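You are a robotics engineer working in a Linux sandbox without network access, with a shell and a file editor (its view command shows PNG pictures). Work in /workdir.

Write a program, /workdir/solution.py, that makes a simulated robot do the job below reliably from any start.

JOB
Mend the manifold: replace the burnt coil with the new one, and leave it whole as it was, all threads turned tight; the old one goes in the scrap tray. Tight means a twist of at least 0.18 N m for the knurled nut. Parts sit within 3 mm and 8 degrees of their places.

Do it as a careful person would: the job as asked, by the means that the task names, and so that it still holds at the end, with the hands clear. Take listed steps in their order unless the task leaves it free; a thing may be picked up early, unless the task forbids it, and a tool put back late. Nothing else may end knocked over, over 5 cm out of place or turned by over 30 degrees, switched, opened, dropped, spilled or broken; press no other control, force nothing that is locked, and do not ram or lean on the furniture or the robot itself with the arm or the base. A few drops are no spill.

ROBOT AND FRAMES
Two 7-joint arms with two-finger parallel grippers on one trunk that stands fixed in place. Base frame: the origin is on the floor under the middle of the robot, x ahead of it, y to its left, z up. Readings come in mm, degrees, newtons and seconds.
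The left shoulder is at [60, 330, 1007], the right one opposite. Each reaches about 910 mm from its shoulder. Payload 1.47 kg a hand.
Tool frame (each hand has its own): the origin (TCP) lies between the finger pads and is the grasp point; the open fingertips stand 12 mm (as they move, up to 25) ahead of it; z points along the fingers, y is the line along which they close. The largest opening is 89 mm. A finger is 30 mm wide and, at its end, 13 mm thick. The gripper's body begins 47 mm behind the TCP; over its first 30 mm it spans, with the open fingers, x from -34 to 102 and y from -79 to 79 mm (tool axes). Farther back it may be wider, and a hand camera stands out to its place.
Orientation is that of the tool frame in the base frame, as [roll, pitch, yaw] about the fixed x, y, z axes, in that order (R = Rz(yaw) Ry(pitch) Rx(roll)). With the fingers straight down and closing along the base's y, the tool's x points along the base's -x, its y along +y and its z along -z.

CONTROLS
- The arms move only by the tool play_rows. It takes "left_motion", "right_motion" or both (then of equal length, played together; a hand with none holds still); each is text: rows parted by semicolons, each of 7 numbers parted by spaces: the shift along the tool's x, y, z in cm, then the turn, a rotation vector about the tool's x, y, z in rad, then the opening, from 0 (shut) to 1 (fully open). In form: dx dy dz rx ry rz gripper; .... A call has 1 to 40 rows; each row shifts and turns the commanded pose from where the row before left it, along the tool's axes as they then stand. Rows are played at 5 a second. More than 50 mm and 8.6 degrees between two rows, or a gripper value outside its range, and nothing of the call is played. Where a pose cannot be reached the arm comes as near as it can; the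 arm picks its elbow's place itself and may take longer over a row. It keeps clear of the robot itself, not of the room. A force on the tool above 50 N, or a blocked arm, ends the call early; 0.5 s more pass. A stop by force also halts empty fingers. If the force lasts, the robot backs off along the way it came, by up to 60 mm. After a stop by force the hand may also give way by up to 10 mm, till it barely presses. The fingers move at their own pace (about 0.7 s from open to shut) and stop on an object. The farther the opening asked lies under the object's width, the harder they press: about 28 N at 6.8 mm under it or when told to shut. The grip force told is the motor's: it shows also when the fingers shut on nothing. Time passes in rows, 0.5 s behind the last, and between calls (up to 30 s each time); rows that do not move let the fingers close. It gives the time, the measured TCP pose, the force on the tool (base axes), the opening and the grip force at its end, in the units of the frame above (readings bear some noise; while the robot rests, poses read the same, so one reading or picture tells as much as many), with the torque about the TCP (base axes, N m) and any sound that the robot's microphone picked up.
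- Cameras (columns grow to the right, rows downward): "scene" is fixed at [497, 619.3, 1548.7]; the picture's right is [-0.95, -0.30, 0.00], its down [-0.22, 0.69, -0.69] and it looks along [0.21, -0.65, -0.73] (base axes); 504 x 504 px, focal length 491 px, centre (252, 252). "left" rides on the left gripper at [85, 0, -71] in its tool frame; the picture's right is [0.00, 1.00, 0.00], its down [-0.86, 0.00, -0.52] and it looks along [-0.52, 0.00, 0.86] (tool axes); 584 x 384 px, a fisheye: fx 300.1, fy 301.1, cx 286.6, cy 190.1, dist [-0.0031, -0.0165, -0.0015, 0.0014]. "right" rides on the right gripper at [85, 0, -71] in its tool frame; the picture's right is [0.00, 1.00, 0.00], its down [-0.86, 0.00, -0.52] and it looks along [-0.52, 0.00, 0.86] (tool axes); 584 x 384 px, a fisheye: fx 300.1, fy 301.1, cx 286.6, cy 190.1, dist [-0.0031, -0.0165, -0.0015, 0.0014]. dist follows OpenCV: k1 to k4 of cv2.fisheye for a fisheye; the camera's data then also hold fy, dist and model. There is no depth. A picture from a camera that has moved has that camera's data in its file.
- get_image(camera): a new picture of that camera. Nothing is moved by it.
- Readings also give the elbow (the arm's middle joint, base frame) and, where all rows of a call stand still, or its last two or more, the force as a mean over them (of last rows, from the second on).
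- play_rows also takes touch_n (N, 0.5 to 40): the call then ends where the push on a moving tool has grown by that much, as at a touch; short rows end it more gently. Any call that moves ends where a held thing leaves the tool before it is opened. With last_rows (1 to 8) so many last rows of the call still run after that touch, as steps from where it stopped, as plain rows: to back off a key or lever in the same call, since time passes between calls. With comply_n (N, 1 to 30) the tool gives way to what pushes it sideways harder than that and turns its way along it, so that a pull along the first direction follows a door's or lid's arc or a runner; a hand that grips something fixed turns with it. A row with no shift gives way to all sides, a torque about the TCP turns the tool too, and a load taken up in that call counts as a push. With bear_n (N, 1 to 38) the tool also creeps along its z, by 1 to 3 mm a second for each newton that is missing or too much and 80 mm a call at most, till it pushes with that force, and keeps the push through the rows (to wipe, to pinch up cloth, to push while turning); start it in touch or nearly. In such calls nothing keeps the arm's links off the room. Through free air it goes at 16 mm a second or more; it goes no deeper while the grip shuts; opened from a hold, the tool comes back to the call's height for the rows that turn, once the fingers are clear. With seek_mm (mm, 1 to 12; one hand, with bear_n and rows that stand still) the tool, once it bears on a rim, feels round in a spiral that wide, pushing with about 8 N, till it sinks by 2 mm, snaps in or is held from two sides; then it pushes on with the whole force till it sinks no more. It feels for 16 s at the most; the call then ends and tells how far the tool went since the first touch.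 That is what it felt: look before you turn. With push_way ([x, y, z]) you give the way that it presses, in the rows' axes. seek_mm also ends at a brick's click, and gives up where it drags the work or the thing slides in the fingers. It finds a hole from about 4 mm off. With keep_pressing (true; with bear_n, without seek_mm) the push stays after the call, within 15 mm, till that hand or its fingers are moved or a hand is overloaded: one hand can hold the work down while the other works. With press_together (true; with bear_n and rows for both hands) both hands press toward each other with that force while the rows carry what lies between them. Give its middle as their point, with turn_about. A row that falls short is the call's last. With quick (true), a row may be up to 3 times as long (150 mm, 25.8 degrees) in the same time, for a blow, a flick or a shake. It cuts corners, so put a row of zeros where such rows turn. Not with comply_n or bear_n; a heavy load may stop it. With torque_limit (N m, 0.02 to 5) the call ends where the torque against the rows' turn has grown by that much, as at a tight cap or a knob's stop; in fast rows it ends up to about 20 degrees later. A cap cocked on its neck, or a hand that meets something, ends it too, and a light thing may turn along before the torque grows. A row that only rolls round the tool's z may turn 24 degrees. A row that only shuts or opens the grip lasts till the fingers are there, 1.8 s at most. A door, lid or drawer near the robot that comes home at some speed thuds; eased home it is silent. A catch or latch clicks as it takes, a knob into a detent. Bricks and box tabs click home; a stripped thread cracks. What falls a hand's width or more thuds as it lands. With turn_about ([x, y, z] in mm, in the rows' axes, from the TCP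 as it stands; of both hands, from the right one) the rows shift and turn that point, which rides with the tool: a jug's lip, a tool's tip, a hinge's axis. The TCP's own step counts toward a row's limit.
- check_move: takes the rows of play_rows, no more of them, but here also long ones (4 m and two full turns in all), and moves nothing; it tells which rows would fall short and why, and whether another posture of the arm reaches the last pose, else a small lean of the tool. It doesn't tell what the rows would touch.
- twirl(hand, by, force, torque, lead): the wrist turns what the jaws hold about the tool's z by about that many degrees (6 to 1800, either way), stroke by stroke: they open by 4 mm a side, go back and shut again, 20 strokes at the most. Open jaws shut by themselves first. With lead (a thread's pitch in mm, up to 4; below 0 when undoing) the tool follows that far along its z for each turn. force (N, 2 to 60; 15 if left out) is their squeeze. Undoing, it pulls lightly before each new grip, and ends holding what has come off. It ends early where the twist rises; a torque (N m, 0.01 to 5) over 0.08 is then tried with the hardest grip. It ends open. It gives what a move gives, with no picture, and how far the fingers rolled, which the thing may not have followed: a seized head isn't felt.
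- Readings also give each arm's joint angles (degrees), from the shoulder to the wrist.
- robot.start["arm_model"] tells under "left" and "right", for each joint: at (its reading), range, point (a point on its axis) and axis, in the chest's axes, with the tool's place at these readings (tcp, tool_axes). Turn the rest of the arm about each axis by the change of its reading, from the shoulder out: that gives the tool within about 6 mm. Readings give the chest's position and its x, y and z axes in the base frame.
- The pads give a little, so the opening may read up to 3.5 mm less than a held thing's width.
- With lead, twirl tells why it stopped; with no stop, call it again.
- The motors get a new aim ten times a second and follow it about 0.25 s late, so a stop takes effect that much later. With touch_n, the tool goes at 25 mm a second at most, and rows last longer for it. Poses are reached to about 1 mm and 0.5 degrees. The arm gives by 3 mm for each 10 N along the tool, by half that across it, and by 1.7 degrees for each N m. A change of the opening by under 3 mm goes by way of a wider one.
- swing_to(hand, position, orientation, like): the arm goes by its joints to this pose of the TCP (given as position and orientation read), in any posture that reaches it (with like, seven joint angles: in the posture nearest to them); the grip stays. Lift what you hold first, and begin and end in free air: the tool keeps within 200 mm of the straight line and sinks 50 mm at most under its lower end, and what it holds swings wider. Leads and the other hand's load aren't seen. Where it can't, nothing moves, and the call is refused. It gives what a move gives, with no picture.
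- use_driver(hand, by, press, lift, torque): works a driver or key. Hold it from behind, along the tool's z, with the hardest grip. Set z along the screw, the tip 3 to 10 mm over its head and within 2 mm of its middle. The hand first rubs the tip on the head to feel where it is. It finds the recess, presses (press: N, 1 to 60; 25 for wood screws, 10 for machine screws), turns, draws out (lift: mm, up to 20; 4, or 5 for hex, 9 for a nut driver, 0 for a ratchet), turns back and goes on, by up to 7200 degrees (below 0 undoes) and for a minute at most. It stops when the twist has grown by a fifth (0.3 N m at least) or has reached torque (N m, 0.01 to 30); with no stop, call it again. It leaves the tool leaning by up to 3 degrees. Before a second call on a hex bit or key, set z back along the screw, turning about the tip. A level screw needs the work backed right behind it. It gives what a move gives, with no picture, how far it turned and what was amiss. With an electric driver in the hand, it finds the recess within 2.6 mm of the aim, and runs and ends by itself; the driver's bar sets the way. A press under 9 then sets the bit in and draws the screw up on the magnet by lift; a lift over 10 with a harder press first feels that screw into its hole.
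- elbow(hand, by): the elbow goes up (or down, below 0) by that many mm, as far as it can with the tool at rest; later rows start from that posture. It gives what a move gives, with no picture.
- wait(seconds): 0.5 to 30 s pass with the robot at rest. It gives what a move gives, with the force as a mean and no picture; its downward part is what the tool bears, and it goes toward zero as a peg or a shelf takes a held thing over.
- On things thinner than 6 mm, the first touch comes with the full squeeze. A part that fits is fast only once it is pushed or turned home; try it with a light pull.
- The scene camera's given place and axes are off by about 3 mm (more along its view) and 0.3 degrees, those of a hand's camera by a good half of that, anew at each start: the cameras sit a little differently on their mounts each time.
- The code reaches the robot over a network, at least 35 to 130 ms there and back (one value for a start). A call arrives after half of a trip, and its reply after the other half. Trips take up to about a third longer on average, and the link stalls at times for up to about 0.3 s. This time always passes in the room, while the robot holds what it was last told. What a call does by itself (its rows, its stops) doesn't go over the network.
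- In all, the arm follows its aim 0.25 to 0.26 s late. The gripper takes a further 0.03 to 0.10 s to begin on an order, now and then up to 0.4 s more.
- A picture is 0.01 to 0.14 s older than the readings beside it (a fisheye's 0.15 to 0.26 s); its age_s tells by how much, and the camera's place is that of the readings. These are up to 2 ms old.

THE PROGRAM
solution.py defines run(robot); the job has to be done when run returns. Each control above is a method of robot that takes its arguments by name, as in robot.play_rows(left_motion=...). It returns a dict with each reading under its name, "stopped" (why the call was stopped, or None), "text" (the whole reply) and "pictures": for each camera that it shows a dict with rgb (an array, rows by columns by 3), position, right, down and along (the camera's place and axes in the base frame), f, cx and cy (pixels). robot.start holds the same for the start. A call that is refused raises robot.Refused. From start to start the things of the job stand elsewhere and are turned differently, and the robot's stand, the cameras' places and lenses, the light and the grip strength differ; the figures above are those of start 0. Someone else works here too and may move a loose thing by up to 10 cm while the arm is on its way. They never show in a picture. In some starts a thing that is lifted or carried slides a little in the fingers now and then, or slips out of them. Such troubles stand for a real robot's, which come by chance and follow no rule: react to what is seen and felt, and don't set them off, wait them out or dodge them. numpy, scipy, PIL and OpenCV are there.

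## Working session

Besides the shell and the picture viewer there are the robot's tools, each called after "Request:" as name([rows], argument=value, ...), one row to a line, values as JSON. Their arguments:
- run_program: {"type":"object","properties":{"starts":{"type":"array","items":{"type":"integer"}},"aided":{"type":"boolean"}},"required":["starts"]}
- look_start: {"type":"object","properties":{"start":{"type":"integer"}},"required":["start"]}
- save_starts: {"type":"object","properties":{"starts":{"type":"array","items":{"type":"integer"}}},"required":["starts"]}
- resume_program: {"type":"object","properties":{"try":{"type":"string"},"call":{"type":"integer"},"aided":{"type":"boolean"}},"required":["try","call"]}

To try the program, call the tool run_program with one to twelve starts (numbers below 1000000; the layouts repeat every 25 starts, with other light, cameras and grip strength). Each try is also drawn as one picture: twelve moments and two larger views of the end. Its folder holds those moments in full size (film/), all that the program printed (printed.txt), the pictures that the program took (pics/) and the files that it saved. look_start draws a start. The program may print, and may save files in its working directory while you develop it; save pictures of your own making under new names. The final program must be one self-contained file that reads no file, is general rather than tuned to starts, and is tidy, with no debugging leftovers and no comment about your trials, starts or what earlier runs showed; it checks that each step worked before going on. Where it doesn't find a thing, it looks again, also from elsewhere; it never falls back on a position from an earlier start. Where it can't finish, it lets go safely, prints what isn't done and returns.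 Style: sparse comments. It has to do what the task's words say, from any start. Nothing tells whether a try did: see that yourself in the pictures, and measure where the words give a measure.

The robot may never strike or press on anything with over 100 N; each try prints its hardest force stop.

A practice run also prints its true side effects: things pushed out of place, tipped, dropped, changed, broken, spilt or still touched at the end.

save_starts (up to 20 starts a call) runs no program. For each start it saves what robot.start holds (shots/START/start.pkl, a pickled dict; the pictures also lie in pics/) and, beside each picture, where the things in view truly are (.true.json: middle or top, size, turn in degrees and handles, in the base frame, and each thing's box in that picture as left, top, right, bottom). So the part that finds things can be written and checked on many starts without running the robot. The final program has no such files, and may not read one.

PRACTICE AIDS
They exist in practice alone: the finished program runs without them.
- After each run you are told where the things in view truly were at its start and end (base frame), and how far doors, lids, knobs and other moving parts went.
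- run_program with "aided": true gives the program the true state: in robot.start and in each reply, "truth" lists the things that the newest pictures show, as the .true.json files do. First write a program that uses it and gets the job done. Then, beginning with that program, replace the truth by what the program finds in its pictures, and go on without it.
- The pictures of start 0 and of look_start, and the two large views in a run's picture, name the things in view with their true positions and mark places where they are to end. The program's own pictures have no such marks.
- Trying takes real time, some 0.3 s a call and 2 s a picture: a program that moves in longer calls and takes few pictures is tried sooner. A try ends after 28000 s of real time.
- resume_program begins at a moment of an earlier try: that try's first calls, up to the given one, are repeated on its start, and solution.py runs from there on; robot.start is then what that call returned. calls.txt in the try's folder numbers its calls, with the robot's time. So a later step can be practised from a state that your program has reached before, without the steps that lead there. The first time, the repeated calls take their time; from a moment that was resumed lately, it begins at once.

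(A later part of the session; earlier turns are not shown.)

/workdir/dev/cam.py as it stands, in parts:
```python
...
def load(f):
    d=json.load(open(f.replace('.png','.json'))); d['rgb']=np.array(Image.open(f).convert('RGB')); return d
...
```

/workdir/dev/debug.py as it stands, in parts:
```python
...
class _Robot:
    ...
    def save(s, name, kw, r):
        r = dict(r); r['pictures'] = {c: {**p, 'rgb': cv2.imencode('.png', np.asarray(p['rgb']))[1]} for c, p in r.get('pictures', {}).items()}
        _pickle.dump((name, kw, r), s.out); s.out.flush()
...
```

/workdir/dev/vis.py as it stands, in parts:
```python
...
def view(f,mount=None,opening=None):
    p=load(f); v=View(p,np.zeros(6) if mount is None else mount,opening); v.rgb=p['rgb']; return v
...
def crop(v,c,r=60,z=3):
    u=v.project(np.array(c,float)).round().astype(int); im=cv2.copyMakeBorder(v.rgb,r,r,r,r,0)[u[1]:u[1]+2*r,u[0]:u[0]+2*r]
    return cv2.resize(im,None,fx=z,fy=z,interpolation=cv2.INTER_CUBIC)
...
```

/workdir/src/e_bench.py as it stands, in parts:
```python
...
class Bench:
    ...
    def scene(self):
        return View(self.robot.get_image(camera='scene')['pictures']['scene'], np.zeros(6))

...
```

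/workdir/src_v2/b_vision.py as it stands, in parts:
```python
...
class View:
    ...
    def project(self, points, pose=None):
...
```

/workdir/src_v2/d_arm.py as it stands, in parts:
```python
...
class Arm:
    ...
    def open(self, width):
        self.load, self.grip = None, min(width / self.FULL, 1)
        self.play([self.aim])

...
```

Request:
run_program(starts=[357,358,359,360,361,362,363,364,365,366,367,368])

```text
start 357: the program ran to its end; ended at 1932 s after 1200 calls; force stops 0; side effects: none; picture: runs/046_start357/film.png
truly, at the start (base frame, mm): coil middle [675.0, 158.0, 812.0], turned -90.0 degrees; new coil middle [699.0, 398.0, 756.0], turned -61.0 degrees; coil middle [675.0, 42.0, 812.0], turned -90.0 degrees; clear hood middle [675.0, 100.0, 819.0], turned -90.0 degrees; knurled nut middle [675.0, 158.0, 834.0], turned -90.0 degrees; knurled nut middle [675.0, 100.0, 834.0], turned -90.0 degrees; knurled nut middle [675.0, 42.0, 834.0], turned -90.0 degrees; burnt coil middle [675.0, 100.0, 812.0], turned -90.0 degrees; scrap tray top [692.0, -147.0, 744.0], turned -109.0 degrees; scrap tray middle [692.0, -147.0, 757.0], turned -109.0 degrees
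truly, at the end (base frame, mm): coil middle [675.0, 158.0, 812.0], turned -90.0 degrees; new coil middle [675.0, 100.0, 812.0], turned -90.0 degrees; coil middle [675.0, 42.0, 812.0], turned -90.0 degrees; knurled nut middle [675.0, 158.0, 834.0], turned -90.0 degrees; knurled nut middle [675.0, 42.0, 834.0], turned -90.0 degrees; burnt coil middle [683.0, -145.0, 760.0], turned 165.0 degrees; scrap tray top [692.0, -147.0, 744.0], turned -109.0 degrees
Trouble: the nut slipped out of the fingers.
Trouble: the nut is nowhere to be seen.
Trouble: the nut is nowhere to be seen.
Trouble: the nut is nowhere to be seen.
Trouble: the nut is nowhere to be seen.
Trouble: the nut is nowhere to be seen.
Trouble: the nut is nowhere to be seen.
Trouble: the nut is nowhere to be seen.
Not done: fit and tighten the nut (the nut is nowhere to be seen); put the hood back (not reached).

start 358: the program ran to its end; ended at 431 s after 274 calls; force stops 0; side effects: none; picture: runs/046_start358/film.png
truly, at the start (base frame, mm): coil middle [675.0, 208.0, 812.0], turned -90.0 degrees; new coil middle [537.0, 152.0, 756.0], turned 39.0 degrees; coil middle [675.0, 92.0, 812.0], turned -90.0 degrees; clear hood middle [675.0, 150.0, 819.0], turned -90.0 degrees; knurled nut middle [675.0, 208.0, 834.0], turned -90.0 degrees; knurled nut middle [675.0, 150.0, 834.0], turned -90.0 degrees; knurled nut middle [675.0, 92.0, 834.0], turned -90.0 degrees; burnt coil middle [675.0, 150.0, 812.0], turned -90.0 degrees; scrap tray top [692.0, -151.0, 744.0], turned -53.0 degrees
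truly, at the end (base frame, mm): coil middle [675.0, 208.0, 812.0], turned -90.0 degrees; new coil middle [675.0, 150.0, 812.0], turned 87.0 degrees; coil middle [675.0, 92.0, 812.0], turned -90.0 degrees; clear hood middle [675.0, 149.0, 819.0], turned -90.0 degrees; knurled nut middle [675.0, 208.0, 834.0], turned -90.0 degrees; knurled nut middle [675.0, 150.0, 834.0], turned -97.0 degrees; knurled nut middle [675.0, 92.0, 834.0], turned -90.0 degrees; burnt coil middle [685.0, -138.0, 760.0], turned 121.0 degrees; scrap tray top [692.0, -151.0, 744.0], turned -53.0 degrees
The nut is tight at 0.28 N m.
The manifold is mended.

start 359: the program ran to its end; ended at 420 s after 256 calls; force stops 0; side effects: none; picture: runs/046_start359/film.png
truly, at the start (base frame, mm): coil middle [675.0, 158.0, 812.0], turned -90.0 degrees; new coil middle [537.0, 117.0, 756.0], turned -23.0 degrees; coil middle [675.0, 42.0, 812.0], turned -90.0 degrees; clear hood middle [675.0, 100.0, 819.0], turned -90.0 degrees; knurled nut middle [675.0, 158.0, 834.0], turned -90.0 degrees; knurled nut middle [675.0, 100.0, 834.0], turned -90.0 degrees; knurled nut middle [675.0, 42.0, 834.0], turned -90.0 degrees; burnt coil middle [675.0, 100.0, 812.0], turned -90.0 degrees; scrap tray top [585.0, -195.0, 744.0], turned -67.0 degrees; scrap tray middle [585.0, -195.0, 757.0], turned -67.0 degrees
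truly, at the end (base frame, mm): coil middle [675.0, 158.0, 812.0], turned -90.0 degrees; new coil middle [675.0, 100.0, 812.0], turned 92.0 degrees; coil middle [675.0, 42.0, 812.0], turned -90.0 degrees; clear hood middle [674.0, 100.0, 819.0], turned -90.0 degrees; knurled nut middle [675.0, 158.0, 834.0], turned -90.0 degrees; knurled nut middle [675.0, 100.0, 834.0], turned -160.0 degrees; knurled nut middle [675.0, 42.0, 834.0], turned -90.0 degrees; burnt coil middle [587.0, -193.0, 760.0], turned 15.0 degrees; scrap tray top [585.0, -195.0, 744.0], turned -67.0 degrees
The nut is tight at 0.30 N m.
The manifold is mended.

start 360: the program ran to its end; ended at 596 s after 368 calls; force stops 0; side effects: none; picture: runs/046_start360/film.png
truly, at the start (base frame, mm): coil middle [675.0, 158.0, 812.0], turned -90.0 degrees; new coil middle [627.0, 296.0, 756.0], turned -108.0 degrees; coil middle [675.0, 42.0, 812.0], turned -90.0 degrees; clear hood middle [675.0, 100.0, 819.0], turned -90.0 degrees; knurled nut middle [675.0, 158.0, 834.0], turned -90.0 degrees; knurled nut middle [675.0, 100.0, 834.0], turned -90.0 degrees; knurled nut middle [675.0, 42.0, 834.0], turned -90.0 degrees; burnt coil middle [675.0, 100.0, 812.0], turned -90.0 degrees; scrap tray top [667.0, -191.0, 744.0], turned -72.0 degrees; scrap tray middle [667.0, -191.0, 757.0], turned -72.0 degrees
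truly, at the end (base frame, mm): coil middle [675.0, 158.0, 812.0], turned -90.0 degrees; new coil middle [675.0, 100.0, 812.0], turned -93.0 degrees; coil middle [675.0, 42.0, 812.0], turned -90.0 degrees; clear hood middle [675.0, 100.0, 819.0], turned -90.0 degrees; knurled nut middle [675.0, 158.0, 834.0], turned -90.0 degrees; knurled nut middle [675.0, 100.0, 834.0], turned -170.0 degrees; knurled nut middle [675.0, 42.0, 834.0], turned -90.0 degrees; burnt coil middle [665.0, -192.0, 760.0], turned -84.0 degrees; scrap tray top [667.0, -191.0, 744.0], turned -72.0 degrees
Trouble: the fingers missed the burnt coil.
The nut is tight at 0.31 N m.
Trouble: the hood slipped out of the fingers.
The manifold is mended.

start 361: the program ran to its end; ended at 429 s after 280 calls; force stops 0; side effects: none; picture: runs/046_start361/film.png
truly, at the start (base frame, mm): coil middle [675.0, 108.0, 812.0], turned -90.0 degrees; new coil middle [568.0, 240.0, 756.0], turned 71.0 degrees; coil middle [675.0, -8.0, 812.0], turned -90.0 degrees; clear hood middle [675.0, 50.0, 819.0], turned -90.0 degrees; knurled nut middle [675.0, 108.0, 834.0], turned -90.0 degrees; knurled nut middle [675.0, 50.0, 834.0], turned -90.0 degrees; knurled nut middle [675.0, -8.0, 834.0], turned -90.0 degrees; burnt coil middle [675.0, 50.0, 812.0], turned -90.0 degrees; scrap tray top [593.0, -175.0, 744.0], turned -122.0 degrees; scrap tray middle [593.0, -175.0, 757.0], turned -122.0 degrees
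truly, at the end (base frame, mm): coil middle [675.0, 108.0, 812.0], turned -90.0 degrees; new coil middle [675.0, 50.0, 812.0], turned 87.0 degrees; coil middle [675.0, -8.0, 812.0], turned -90.0 degrees; clear hood middle [675.0, 49.0, 819.0], turned -90.0 degrees; knurled nut middle [675.0, 108.0, 834.0], turned -90.0 degrees; knurled nut middle [675.0, 50.0, 834.0], turned -152.0 degrees; knurled nut middle [675.0, -8.0, 834.0], turned -90.0 degrees; burnt coil middle [591.0, -169.0, 760.0], turned 150.0 degrees; scrap tray top [593.0, -175.0, 744.0], turned -122.0 degrees
Trouble: the fingers missed the new coil.
The nut is tight at 0.32 N m.
The manifold is mended.

start 362: the program ran to its end; ended at 401 s after 252 calls; force stops 0; side effects: none; picture: runs/046_start362/film.png
truly, at the start (base frame, mm): coil middle [675.0, 308.0, 812.0], turned -90.0 degrees; new coil middle [571.0, 393.0, 756.0], turned -126.0 degrees; coil middle [675.0, 192.0, 812.0], turned -90.0 degrees; clear hood middle [675.0, 250.0, 819.0], turned -90.0 degrees; knurled nut middle [675.0, 308.0, 834.0], turned -90.0 degrees; knurled nut middle [675.0, 250.0, 834.0], turned -90.0 degrees; knurled nut middle [675.0, 192.0, 834.0], turned -90.0 degrees; burnt coil middle [675.0, 250.0, 812.0], turned -90.0 degrees; scrap tray top [699.0, 28.0, 744.0], turned -83.0 degrees
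truly, at the end (base frame, mm): coil middle [675.0, 308.0, 812.0], turned -90.0 degrees; new coil middle [676.0, 250.0, 812.0], turned -93.0 degrees; coil middle [675.0, 192.0, 812.0], turned -90.0 degrees; clear hood middle [676.0, 249.0, 819.0], turned -90.0 degrees; knurled nut middle [675.0, 308.0, 834.0], turned -90.0 degrees; knurled nut middle [675.0, 250.0, 834.0], turned -166.0 degrees; knurled nut middle [675.0, 192.0, 834.0], turned -90.0 degrees; burnt coil middle [700.0, 25.0, 760.0], turned -150.0 degrees; scrap tray top [699.0, 28.0, 744.0], turned -83.0 degrees
The nut is tight at 0.31 N m.
The manifold is mended.

start 363: the program ran to its end; ended at 438 s after 283 calls; force stops 0; side effects: none; picture: runs/046_start363/film.png
truly, at the start (base frame, mm): coil middle [675.0, 208.0, 812.0], turned -90.0 degrees; new coil middle [746.0, 341.0, 756.0], turned 162.0 degrees; coil middle [675.0, 92.0, 812.0], turned -90.0 degrees; clear hood middle [675.0, 150.0, 819.0], turned -90.0 degrees; knurled nut middle [675.0, 208.0, 834.0], turned -90.0 degrees; knurled nut middle [675.0, 150.0, 834.0], turned -90.0 degrees; knurled nut middle [675.0, 92.0, 834.0], turned -90.0 degrees; burnt coil middle [675.0, 150.0, 812.0], turned -90.0 degrees; scrap tray top [690.0, -92.0, 744.0], turned -67.0 degrees; scrap tray middle [690.0, -92.0, 757.0], turned -67.0 degrees
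truly, at the end (base frame, mm): coil middle [675.0, 208.0, 812.0], turned -90.0 degrees; new coil middle [676.0, 150.0, 812.0], turned 89.0 degrees; coil middle [675.0, 92.0, 812.0], turned -90.0 degrees; clear hood middle [675.0, 150.0, 819.0], turned -90.0 degrees; knurled nut middle [675.0, 208.0, 834.0], turned -90.0 degrees; knurled nut middle [675.0, 150.0, 834.0], turned 135.0 degrees; knurled nut middle [675.0, 92.0, 834.0], turned -90.0 degrees; burnt coil middle [690.0, -93.0, 760.0], turned -164.0 degrees; scrap tray top [690.0, -92.0, 744.0], turned -67.0 degrees
Trouble: the nut slipped out of the fingers.
The nut is tight at 0.29 N m.
The manifold is mended.

start 364: the program ran to its end; ended at 399 s after 254 calls; force stops 0; side effects: none; picture: runs/046_start364/film.png
truly, at the start (base frame, mm): coil middle [675.0, 308.0, 812.0], turned -90.0 degrees; new coil middle [579.0, 341.0, 756.0], turned 17.0 degrees; coil middle [675.0, 192.0, 812.0], turned -90.0 degrees; clear hood middle [675.0, 250.0, 819.0], turned -90.0 degrees; knurled nut middle [675.0, 308.0, 834.0], turned -90.0 degrees; knurled nut middle [675.0, 250.0, 834.0], turned -90.0 degrees; knurled nut middle [675.0, 192.0, 834.0], turned -90.0 degrees; burnt coil middle [675.0, 250.0, 812.0], turned -90.0 degrees; scrap tray top [693.0, -29.0, 744.0], turned -130.0 degrees; scrap tray middle [693.0, -29.0, 757.0], turned -130.0 degrees
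truly, at the end (base frame, mm): coil middle [675.0, 308.0, 812.0], turned -90.0 degrees; new coil middle [674.0, 250.0, 812.0], turned 88.0 degrees; coil middle [675.0, 192.0, 812.0], turned -90.0 degrees; clear hood middle [676.0, 249.0, 819.0], turned -90.0 degrees; knurled nut middle [675.0, 308.0, 834.0], turned -90.0 degrees; knurled nut middle [675.0, 250.0, 834.0], turned -8.0 degrees; knurled nut middle [675.0, 192.0, 834.0], turned -90.0 degrees; burnt coil middle [695.0, -29.0, 760.0], turned -45.0 degrees; scrap tray top [693.0, -29.0, 744.0], turned -130.0 degrees
The nut is tight at 0.28 N m.
The manifold is mended.

start 365: the program ran to its end; ended at 401 s after 247 calls; force stops 0; side effects: none; picture: runs/046_start365/film.png
truly, at the start (base frame, mm): coil middle [725.0, 258.0, 812.0], turned -90.0 degrees; new coil middle [622.0, 355.0, 756.0], turned -142.0 degrees; coil middle [725.0, 142.0, 812.0], turned -90.0 degrees; clear hood middle [725.0, 200.0, 819.0], turned -90.0 degrees; knurled nut middle [725.0, 258.0, 834.0], turned -90.0 degrees; knurled nut middle [725.0, 200.0, 834.0], turned -90.0 degrees; knurled nut middle [725.0, 142.0, 834.0], turned -90.0 degrees; burnt coil middle [725.0, 200.0, 812.0], turned -90.0 degrees; scrap tray top [631.0, -31.0, 744.0], turned -64.0 degrees; scrap tray middle [631.0, -31.0, 757.0], turned -64.0 degrees
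truly, at the end (base frame, mm): coil middle [725.0, 258.0, 812.0], turned -90.0 degrees; new coil middle [725.0, 200.0, 812.0], turned -93.0 degrees; coil middle [725.0, 142.0, 812.0], turned -90.0 degrees; clear hood middle [725.0, 199.0, 819.0], turned -90.0 degrees; knurled nut middle [725.0, 258.0, 834.0], turned -90.0 degrees; knurled nut middle [725.0, 142.0, 834.0], turned -90.0 degrees; burnt coil middle [629.0, -34.0, 760.0], turned -150.0 degrees; scrap tray top [631.0, -31.0, 744.0], turned -64.0 degrees
The nut is tight at 0.30 N m.
The manifold is mended.

start 366: the program ran to its end; ended at 376 s after 247 calls; force stops 0; side effects: none; picture: runs/046_start366/film.png
truly, at the start (base frame, mm): coil middle [725.0, 308.0, 812.0], turned -90.0 degrees; new coil middle [835.0, 241.0, 756.0], turned -69.0 degrees; coil middle [725.0, 192.0, 812.0], turned -90.0 degrees; clear hood middle [725.0, 250.0, 819.0], turned -90.0 degrees; knurled nut middle [725.0, 308.0, 834.0], turned -90.0 degrees; knurled nut middle [725.0, 250.0, 834.0], turned -90.0 degrees; knurled nut middle [725.0, 192.0, 834.0], turned -90.0 degrees; burnt coil middle [725.0, 250.0, 812.0], turned -90.0 degrees; scrap tray top [604.0, 310.0, 744.0], turned -78.0 degrees; scrap tray middle [604.0, 310.0, 757.0], turned -78.0 degrees
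truly, at the end (base frame, mm): coil middle [725.0, 308.0, 812.0], turned -90.0 degrees; new coil middle [725.0, 250.0, 812.0], turned -87.0 degrees; coil middle [725.0, 192.0, 812.0], turned -90.0 degrees; clear hood middle [726.0, 249.0, 819.0], turned -90.0 degrees; knurled nut middle [725.0, 308.0, 834.0], turned -90.0 degrees; knurled nut middle [725.0, 250.0, 834.0], turned -158.0 degrees; knurled nut middle [725.0, 192.0, 834.0], turned -90.0 degrees; burnt coil middle [605.0, 312.0, 760.0], turned -150.0 degrees; scrap tray top [604.0, 310.0, 744.0], turned -78.0 degrees; scrap tray middle [604.0, 310.0, 757.0], turned -78.0 degrees
The nut is tight at 0.27 N m.
The manifold is mended.

start 367: the program ran to its end; ended at 426 s after 265 calls; force stops 0; side effects: none; picture: runs/046_start367/film.png
truly, at the start (base frame, mm): coil middle [675.0, 208.0, 812.0], turned -90.0 degrees; new coil middle [520.0, 314.0, 756.0], turned 3.0 degrees; coil middle [675.0, 92.0, 812.0], turned -90.0 degrees; clear hood middle [675.0, 150.0, 819.0], turned -90.0 degrees; knurled nut middle [675.0, 208.0, 834.0], turned -90.0 degrees; knurled nut middle [675.0, 150.0, 834.0], turned -90.0 degrees; knurled nut middle [675.0, 92.0, 834.0], turned -90.0 degrees; burnt coil middle [675.0, 150.0, 812.0], turned -90.0 degrees; scrap tray top [778.0, -130.0, 744.0], turned -85.0 degrees; scrap tray middle [778.0, -130.0, 757.0], turned -85.0 degrees
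truly, at the end (base frame, mm): coil middle [675.0, 208.0, 812.0], turned -90.0 degrees; new coil middle [675.0, 150.0, 812.0], turned -93.0 degrees; coil middle [675.0, 92.0, 812.0], turned -90.0 degrees; clear hood middle [675.0, 149.0, 819.0], turned -90.0 degrees; knurled nut middle [675.0, 208.0, 834.0], turned -90.0 degrees; knurled nut middle [675.0, 150.0, 834.0], turned -157.0 degrees; knurled nut middle [675.0, 92.0, 834.0], turned -90.0 degrees; burnt coil middle [785.0, -131.0, 760.0], turned -91.0 degrees; scrap tray top [778.0, -130.0, 744.0], turned -85.0 degrees
The nut is tight at 0.29 N m.
The manifold is mended.

start 368: the program ran to its end; ended at 1113 s after 704 calls; force stops 0; side effects: none; picture: runs/046_start368/film.png
truly, at the start (base frame, mm): coil middle [675.0, 208.0, 812.0], turned -90.0 degrees; new coil middle [545.0, 257.0, 756.0], turned 77.0 degrees; coil middle [675.0, 92.0, 812.0], turned -90.0 degrees; clear hood middle [675.0, 150.0, 819.0], turned -90.0 degrees; knurled nut middle [675.0, 208.0, 834.0], turned -90.0 degrees; knurled nut middle [675.0, 150.0, 834.0], turned -90.0 degrees; knurled nut middle [675.0, 92.0, 834.0], turned -90.0 degrees; burnt coil middle [675.0, 150.0, 812.0], turned -90.0 degrees; scrap tray top [646.0, -123.0, 744.0], turned -107.0 degrees; scrap tray middle [646.0, -123.0, 757.0], turned -107.0 degrees
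truly, at the end (base frame, mm): coil middle [675.0, 208.0, 812.0], turned -90.0 degrees; new coil middle [675.0, 150.0, 812.0], turned 90.0 degrees; coil middle [675.0, 92.0, 812.0], turned -90.0 degrees; clear hood middle [676.0, 150.0, 819.0], turned -90.0 degrees; knurled nut middle [675.0, 208.0, 834.0], turned -90.0 degrees; knurled nut middle [675.0, 150.0, 834.0], turned -18.0 degrees; knurled nut middle [675.0, 92.0, 834.0], turned -90.0 degrees; burnt coil middle [645.0, -123.0, 760.0], turned -120.0 degrees; scrap tray top [646.0, -123.0, 744.0], turned -107.0 degrees
Trouble: the nut slipped out of the fingers.
Trouble: the nut could not be taken up.
Trouble: the nut could not be taken up.
Trouble: the nut slipped out of the fingers.
Trouble: the nut slipped out of the fingers.
Trouble: the nut could not be taken up.
Trouble: the fingers missed the nut.
Trouble: the fingers missed the nut.
The nut is tight at 0.28 N m.
The manifold is mended.
```

View /workdir/runs/046_start357/film.png

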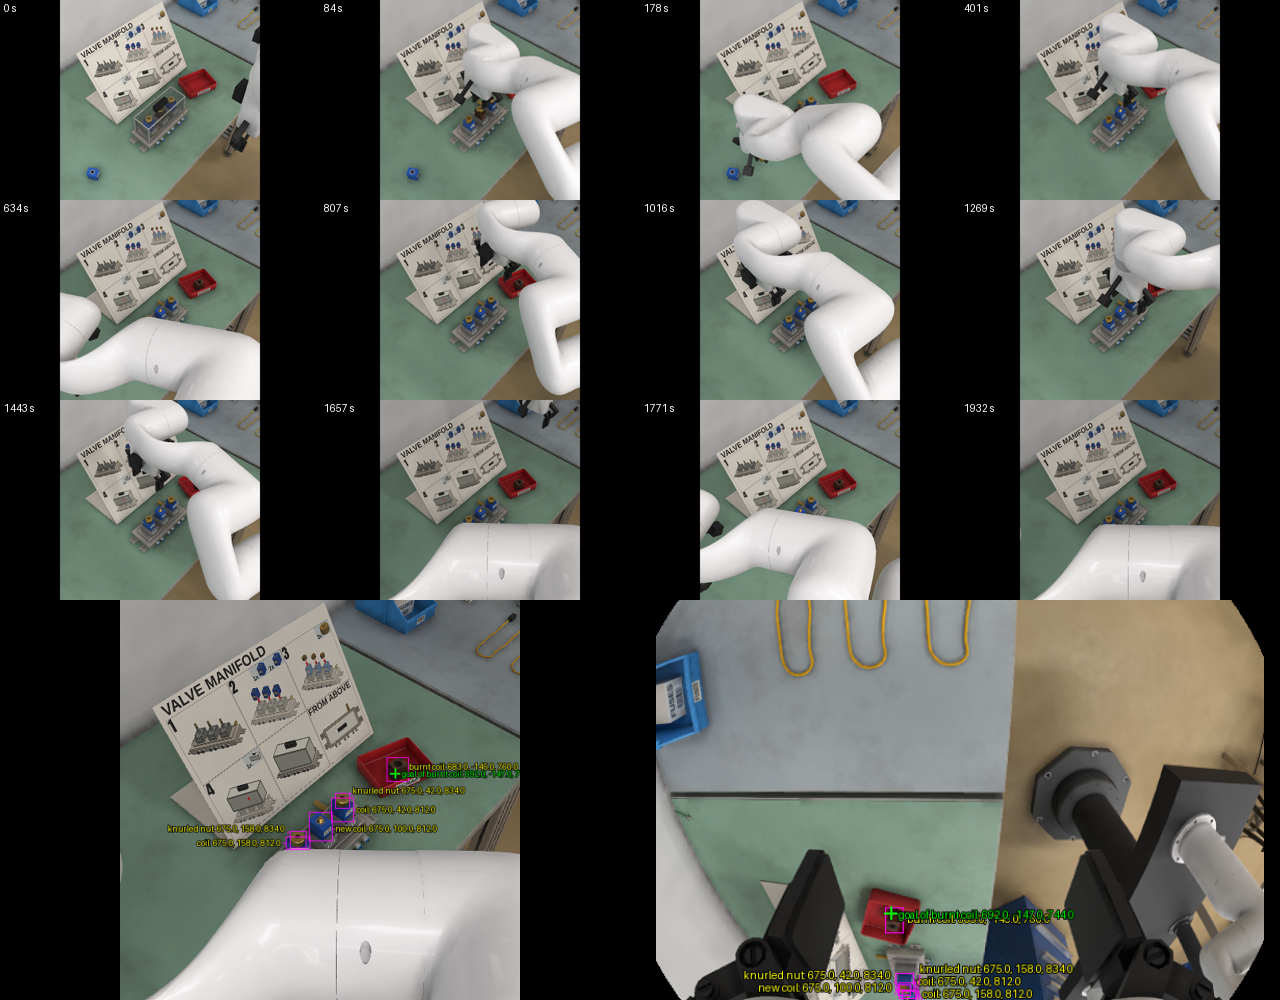

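```bash
cd /workdir; ls runs/046_start357/pics | grep png | tr '\n' ' ' | cut -c1-2500; echo; cat dev/sheet.py; cat dev/vis.py | head -60; cat dev/py
```

```text
000_left.png 000_right.png 000_scene.png 007_left.png 010_left.png 014_left.png 016_right.png 017_scene.png 026_left.png 031_left.png 034_left.png 038_left.png 043_left.png 050_left.png 053_left.png 057_left.png 1002_left.png 1005_left.png 1008_left.png 1009_scene.png 1013_left.png 1016_left.png 1019_left.png 1023_left.png 1026_left.png 1029_left.png 1033_left.png 1036_left.png 1039_left.png 1043_left.png 1046_left.png 1049_left.png 1050_scene.png 1054_left.png 1057_left.png 1060_left.png 1064_left.png 1067_left.png 1070_left.png 1074_left.png 1077_left.png 1080_left.png 1085_right.png 1088_right.png 1091_right.png 1092_scene.png 1097_left.png 1100_left.png 1103_left.png 1107_left.png 1110_left.png 1113_left.png 1119_left.png 1122_left.png 1125_left.png 1126_scene.png 1130_left.png 1133_left.png 1136_left.png 1140_left.png 1143_left.png 1146_left.png 1147_scene.png 1151_left.png 1154_left.png 1157_left.png 1161_left.png 1164_left.png 1167_left.png 1168_scene.png 1172_left.png 1175_left.png 1178_left.png 1182_left.png 1185_left.png 1188_left.png 1193_right.png 1196_right.png 1199_right.png 1200_scene.png 1205_left.png 1208_left.png 1211_left.png 1220_left.png 1223_left.png 1226_left.png 122_left.png 1231_right.png 1234_right.png 1237_right.png 1242_left.png 1245_left.png 1249_left.png 127_left.png 137_left.png 140_left.png 144_left.png 148_left.png 152_left.png 159_right.png 162_right.png 165_right.png 166_scene.png 170_right.png 173_right.png 177_right.png 183_left.png 187_left.png 190_left.png 193_left.png 198_left.png 202_left.png 206_left.png 211_left.png 215_left.png 218_left.png 225_left.png 228_left.png 231_left.png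 232_scene.png 236_left.png 239_left.png 242_left.png 247_left.png 250_left.png 253_left.png 254_scene.png 258_left.png 261_left.png 264_left.png 269_left.png 272_left.png 275_left.png 276_scene.png 280_left.png 283_left.png 286_left.png 291_left.png 294_left.png 297_left.png 307_left.png 310_left.png 313_left.png 324_right.png 327_right.png 331_right.png 332_scene.png 337_left.png 340_left.png 343_left.png 349_right.png 352_right.png 355_right.png 361_left.png 364_left.png 367_left.png 371_left.png 374_left.png 377_left.png 384_left.png 387_left.png 390_left.png 391_scene.png 395_left.png 398_left.png 401_left.png 405_left.png 408_left.png 411_left.png 412_scene.png 416_left.png 419_left.png 422_left.png 426_left.png 429_left.png 432_left.png 433_scene.png 437_left.png 440_left.png 443_left.png 447_left.png 450_left.png 453_left.png 459_r

import sys,glob
from PIL import Image, ImageDraw
import os; out=sys.argv[1]; os.path.exists(out) and os.remove(out); cols=int(sys.argv[2]); sc=float(sys.argv[3]); fs=sys.argv[4:]
ims=[Image.open(f).convert('RGB') for f in fs]
w=int(max(i.width for i in ims)*sc);h=int(max(i.height for i in ims)*sc)
S=Image.new('RGB',(w*cols,h*((len(ims)+cols-1)//cols)))
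for k,(i,f) in enumerate(zip(ims,fs)):
    i=i.resize((int(i.width*sc),int(i.height*sc)),Image.LANCZOS); ImageDraw.Draw(i).text((3,3),'/'.join(f.split('/')[-3::2]),fill=(255,255,0)); S.paste(i,(w*(k%cols),h*(k//cols)))
S.save(out)
import json,glob,numpy as np,cv2
from PIL import Image
for _f in ['a_head','b_vision','c_models','d_arm','e_bench','f_job']: exec(open(f'/workdir/src/{_f}.py').read())
from cam import load,tile
np.set_printoptions(precision=2,suppress=True,linewidth=200)
def view(f,mount=None,opening=None):
    p=load(f); v=View(p,np.zeros(6) if mount is None else mount,opening); v.rgb=p['rgb']; return v
def draw(v,parts,pose,zoom=3,pad=20,crop=True):
    im=v.rgb.copy(); im[v.usable<.5]=im[v.usable<.5]//2+np.array([40,0,40],np.uint8)
    im=cv2.resize(im,None,fx=zoom,fy=zoom,interpolation=cv2.INTER_CUBIC); al=[]
    for part in parts:
        m=match_edges(part,pose,v,2)
        if not m or not len(m[0]): continue
        uv=v.project(apply(pose,m[0])); al.append(uv)
        for u,s,o in zip(uv,m[3],m[4]):
            cv2.circle(im,tuple(((u+.5)*zoom-.5).round().astype(int)),1,(0,255,0) if s>.5 and abs(o)<1.3 else (255,0,0),-1)
    if crop and al:
        al=np.vstack(al); a=np.maximum((al.min(0)-pad)*zoom,0).astype(int); b=((al.max(0)+pad)*zoom).astype(int)
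        im=im[a[1]:b[1],a[0]:b[0]]
    return im
def show(p): return '%7.1f %7.1f %6.1f yaw %6.1f tilt %4.1f'%(*p[:3,3],heading(p[:3,0]),tilt(p))

import pickle,time
class R0: start=pickle.load(open('/workdir/shots/0/start.pkl','rb'))
shares=[0]; _bf=best_fit
def best_fit(*a,**k):
    r=_bf(*a,**k); shares.append(round(float(r[1]),2)); return r
_so=Solid.stands_out
def _so2(*a):
    r=_so(*a); shares[-1]='%.2f*%.2f'%(shares[-1],r) if shares and not isinstance(shares[-1],str) else r; return r
Solid.stands_out=_so2
def replies(run):
    out=[]
    with open((glob.glob(f'/workdir/runs/{run}') or glob.glob(f'/workdir/runs/{run}*'))[-1]+'/replies.pkl','rb') as h:
        while True:
            try: out.append(pickle.load(h))
            except EOFError: return out
def at(rs,n,mount=None):
    """view, tool pose, truth at call n"""
    name,kw,r=rs[n]; c=kw['camera']; p=dict(r['pictures'][c]); p['rgb']=cv2.imdecode(p['rgb'],-1)
    q=next(x[2] for x in rs[n::-1] if 'left_position' in x[2])
    v=View(p,np.zeros(6) if mount is None else np.array(mount,float),None if c=='scene' else q[c+'_gripper_width']); v.rgb=p['rgb']
    tool=None
    if c!='scene':
        tool=shift(*q[c+'_position']); tool[:3,:3]=Rotation.from_euler('xyz',q[c+'_orientation'],degrees=True).as_matrix()
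    return v,tool,[t for t in r.get('truth',[]) if 'centre' in t]
def true(ts,name,near):
    return min((t for t in ts if t['name']==name),key=lambda t:norm(np.array(t['centre'])-near))
def crop(v,c,r=60,z=3):
    u=v.project(np.array(c,float)).round().astype(int); im=cv2.copyMakeBorder(v.rgb,r,r,r,r,0)[u[1]:u[1]+2*r,u[0]:u[0]+2*r]
    return cv2.resize(im,None,fx=z,fy=z,interpolation=cv2.INTER_CUBIC)
import zlib
def state(run,n):
    with open(f'/workdir/runs/{run}/states.pkl','rb') as h:
        while True:
            try: k,z=pickle.load(h)
            except EOFError: break
            if k==n: st=pickle.loads(zlib.decompress(z))
    job=Job(R0); vars(job).update(st['job']); job.arm=job.arms[st['arm']=='right']
    for t,d in zip(job.things,st['things']): vars(t).update(d)
#!/bin/bash
PYTHONPATH=/workdir/dev:$PYTHONPATH exec python3 "$@"
```

```bash
cd /workdir && P=runs/046_start357/pics; python3 dev/sheet.py dev/v.png 3 0.9 $P/211_left.png $P/215_left.png $P/218_left.png $P/225_left.png $P/228_left.png $P/231_left.png $P/236_left.png $P/239_left.png $P/242_left.png; sed -n 200,226p runs/046_start357/calls.txt | tr '\n' ';'; for n in 211 215 218 225; do python3 -c "
import json;d=json.load(open('$P/${n}_left.json'));print($n,d['position'])"; done
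```

```text
200 322.7 s get_image;201 324.8 s play_rows;202 326.8 s play_rows;203 327.6 s play_rows;204 327.7 s get_image;205 330.8 s play_rows;206 331.6 s play_rows;207 331.7 s get_image;208 334.9 s play_rows;209 335.7 s play_rows;210 335.8 s get_image;211 339.5 s play_rows;212 340.9 s play_rows;213 341.7 s play_rows;214 341.8 s get_image;215 344.9 s play_rows;216 345.6 s play_rows;217 345.7 s get_image;218 348.8 s play_rows;219 349.6 s play_rows;220 349.7 s get_image;221 349.8 s get_image;222 352.8 s play_rows;223 354.8 s play_rows;224 355.6 s play_rows;225 355.7 s get_image;226 358.8 s play_rows;211 [741.8, 322.0, 907.5]
215 [742.0, 322.5, 837.9]
218 [742.2, 322.3, 838.0]
225 [668.2, 243.8, 1060.9]
```

View /workdir/dev/v.png

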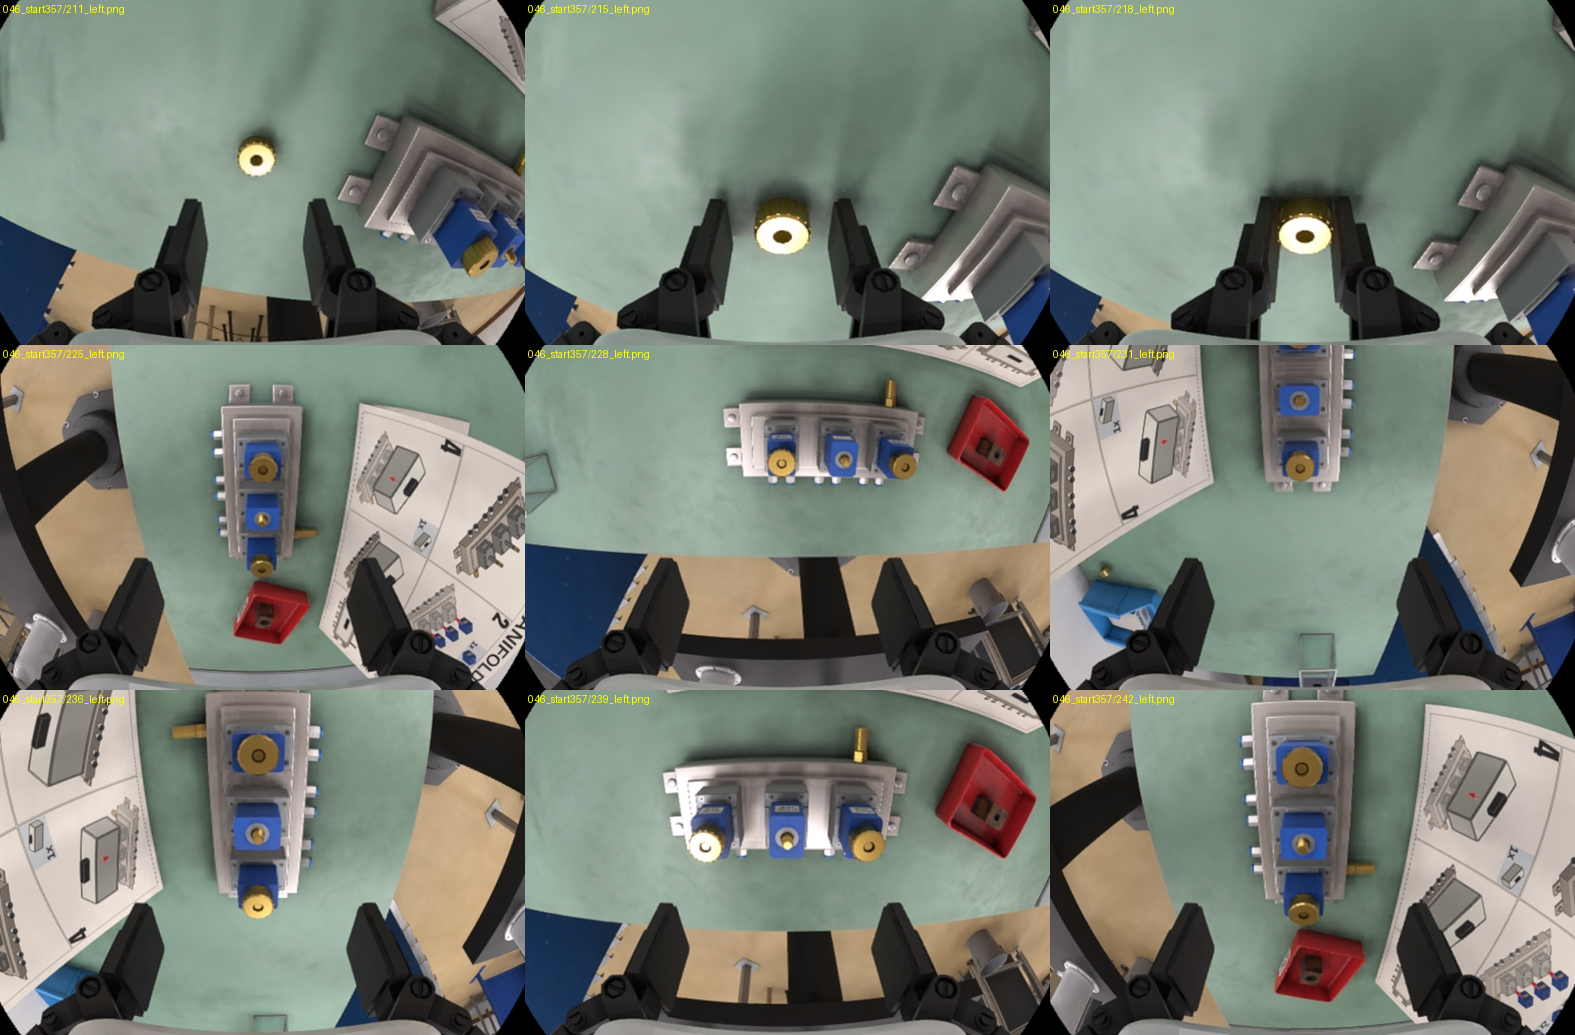

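```bash
cd /workdir && cat > dev/tmp.py <<'E'
from vis import *
P='runs/046_start357/pics/'
v=view(P+'231_left.png')
u=np.array([(1105-1050)/0.9,(572-345)/0.9])
g=np.stack(np.meshgrid(np.arange(300,1400,2.),np.arange(-800,1200,2.),[750.]),-1).reshape(-1,3)
p=g[np.argmin(norm(v.project(g)-u,axis=1))]; print(p, norm(p[:2]-(60,330)))
ims=[]
for f in sorted(glob.glob(P+'*_left.png')+glob.glob(P+'*scene.png'),key=lambda f:int(f.split('/')[-1].split('_')[0])):
    n=int(f.split('/')[-1].split('_')[0])
    if n<190 or n>520: continue
    w=view(f); q=w.project(p)
    if 10<q[0]<w.rgb.shape[1]-10 and 10<q[1]<w.rgb.shape[0]-30:
        im=crop(w,p,50,3); cv2.putText(im,f.split('/')[-1][:-4],(3,15),0,.5,(255,255,0),1); ims.append(im)
print(len(ims))
ims=ims[:15]+[ims[0]*0]*15
Image.fromarray(np.vstack([np.hstack(ims[k:k+5]) for k in (0,5,10)])).save('dev/v.png')
E
dev/py dev/tmp.py
```

```text
[1086.  396.  750.] 1028.1206154921708
22
```

View /workdir/dev/v.png

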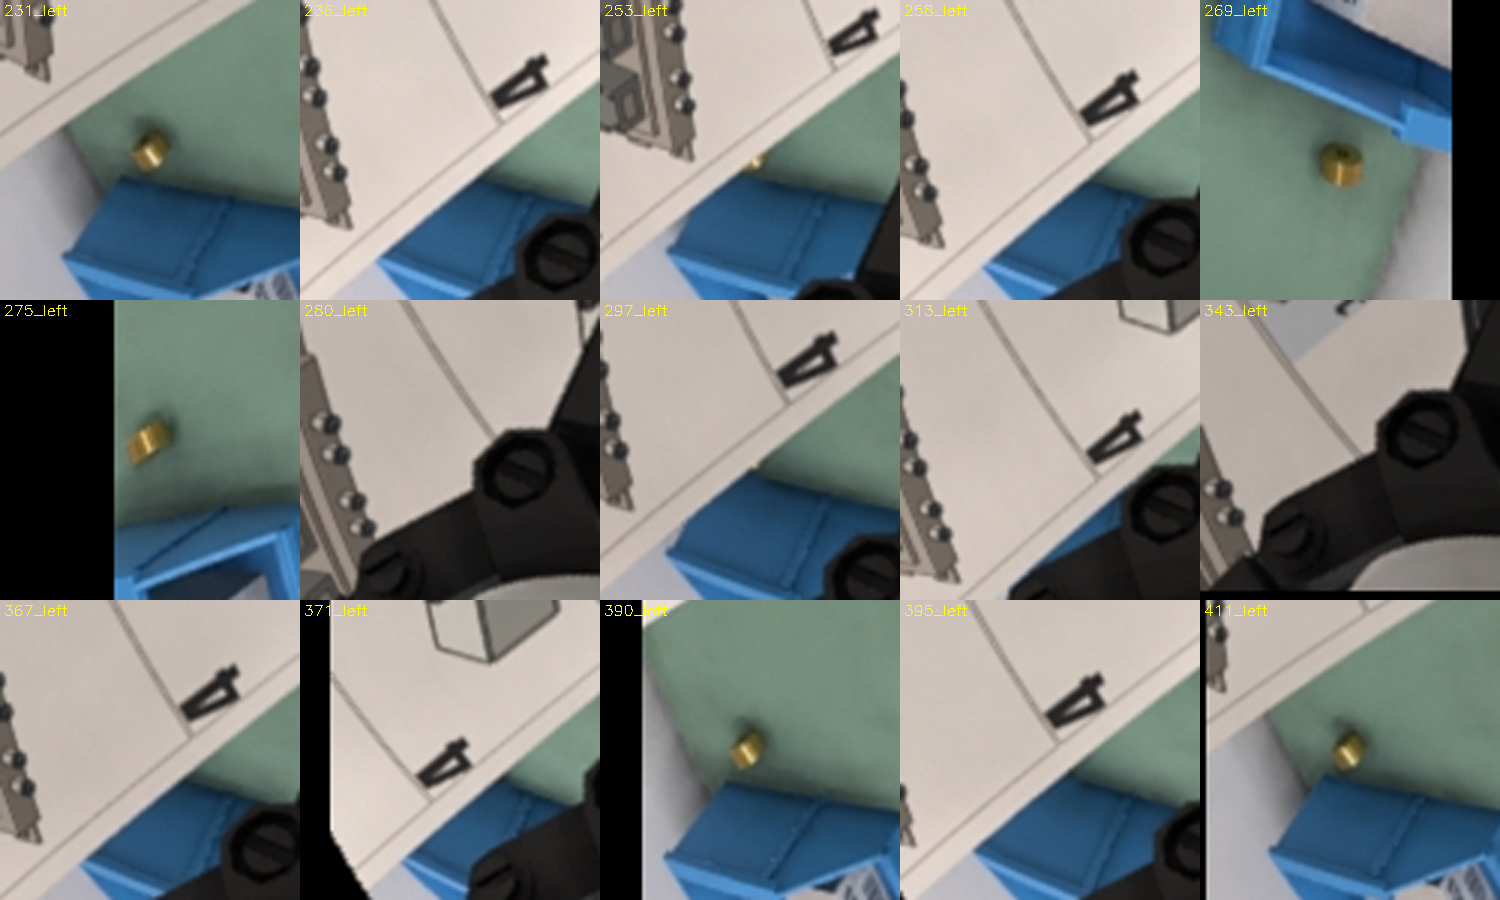

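```bash
cd /workdir && L() { ls $1/pics/*_left.png | sort -t/ -k4 -n; }; A=$(L runs/046_start365 | tail -n 9 | sed -n '1p;2p;9p'); python3 dev/sheet.py dev/v.png 3 0.9 $A; L runs/046_start368 | sed 's/.*\///;s/_left.png//' | tr '\n' ' '
```

```text
000 007 010 014 026 031 034 038 043 050 053 057 123 130 133 137 142 146 149 154 157 160 165 168 171 176 179 183 193 197 200 204 208 211 215 219 222 226 229 233 238 241 244 255 258 261 271 274 278 296 299 302 307 310 313 325 328 331 336 339 342 347 351 354 357 362 365 368 380 383 386 391 394 397 401 405 408 415 418 421 426 429 432 436 440 443 450 453 456 461 464 467 479 482 485 490 493 496 500 504 511 514 517 522 525 528 532 537 540 545 551 555 558 562 571 574 577 582 586 590 594 597 600 604 608 612 616 621 625 629 633 639 642 645 650 653 656 660 664 667 672 676 726 730 734 737 740 743 747 749 754 
```

View /workdir/dev/v.png

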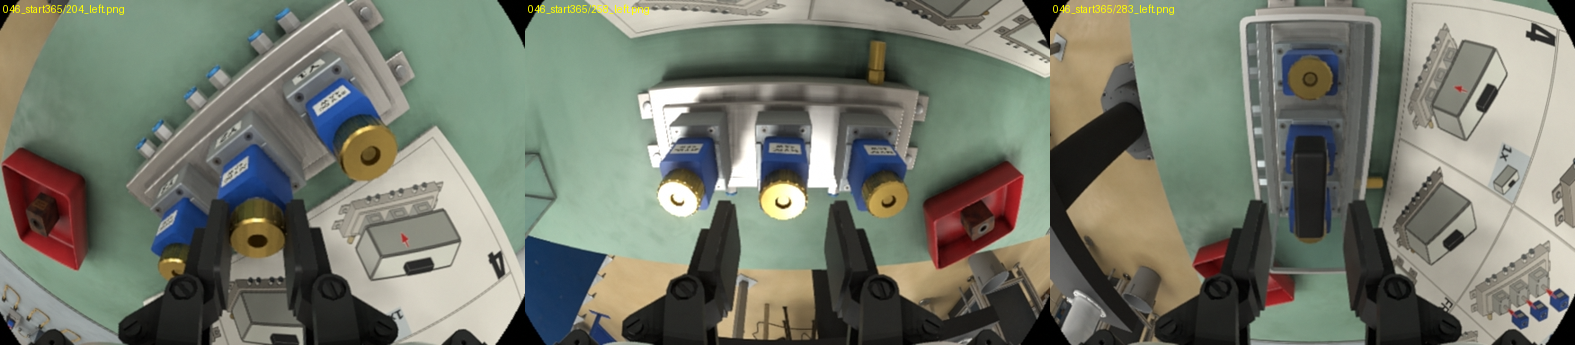

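```bash
cd /workdir && P=runs/046_start368/pics; python3 dev/sheet.py dev/v.png 4 0.68 $(for n in 123 133 149 168 179 197 211 229 241 310 339 351 365 394 405 429 440 464 493 500 525 537 545 555 574 586 597 612; do echo $P/${n}_left.png; done)
```

```text
(no output)
```

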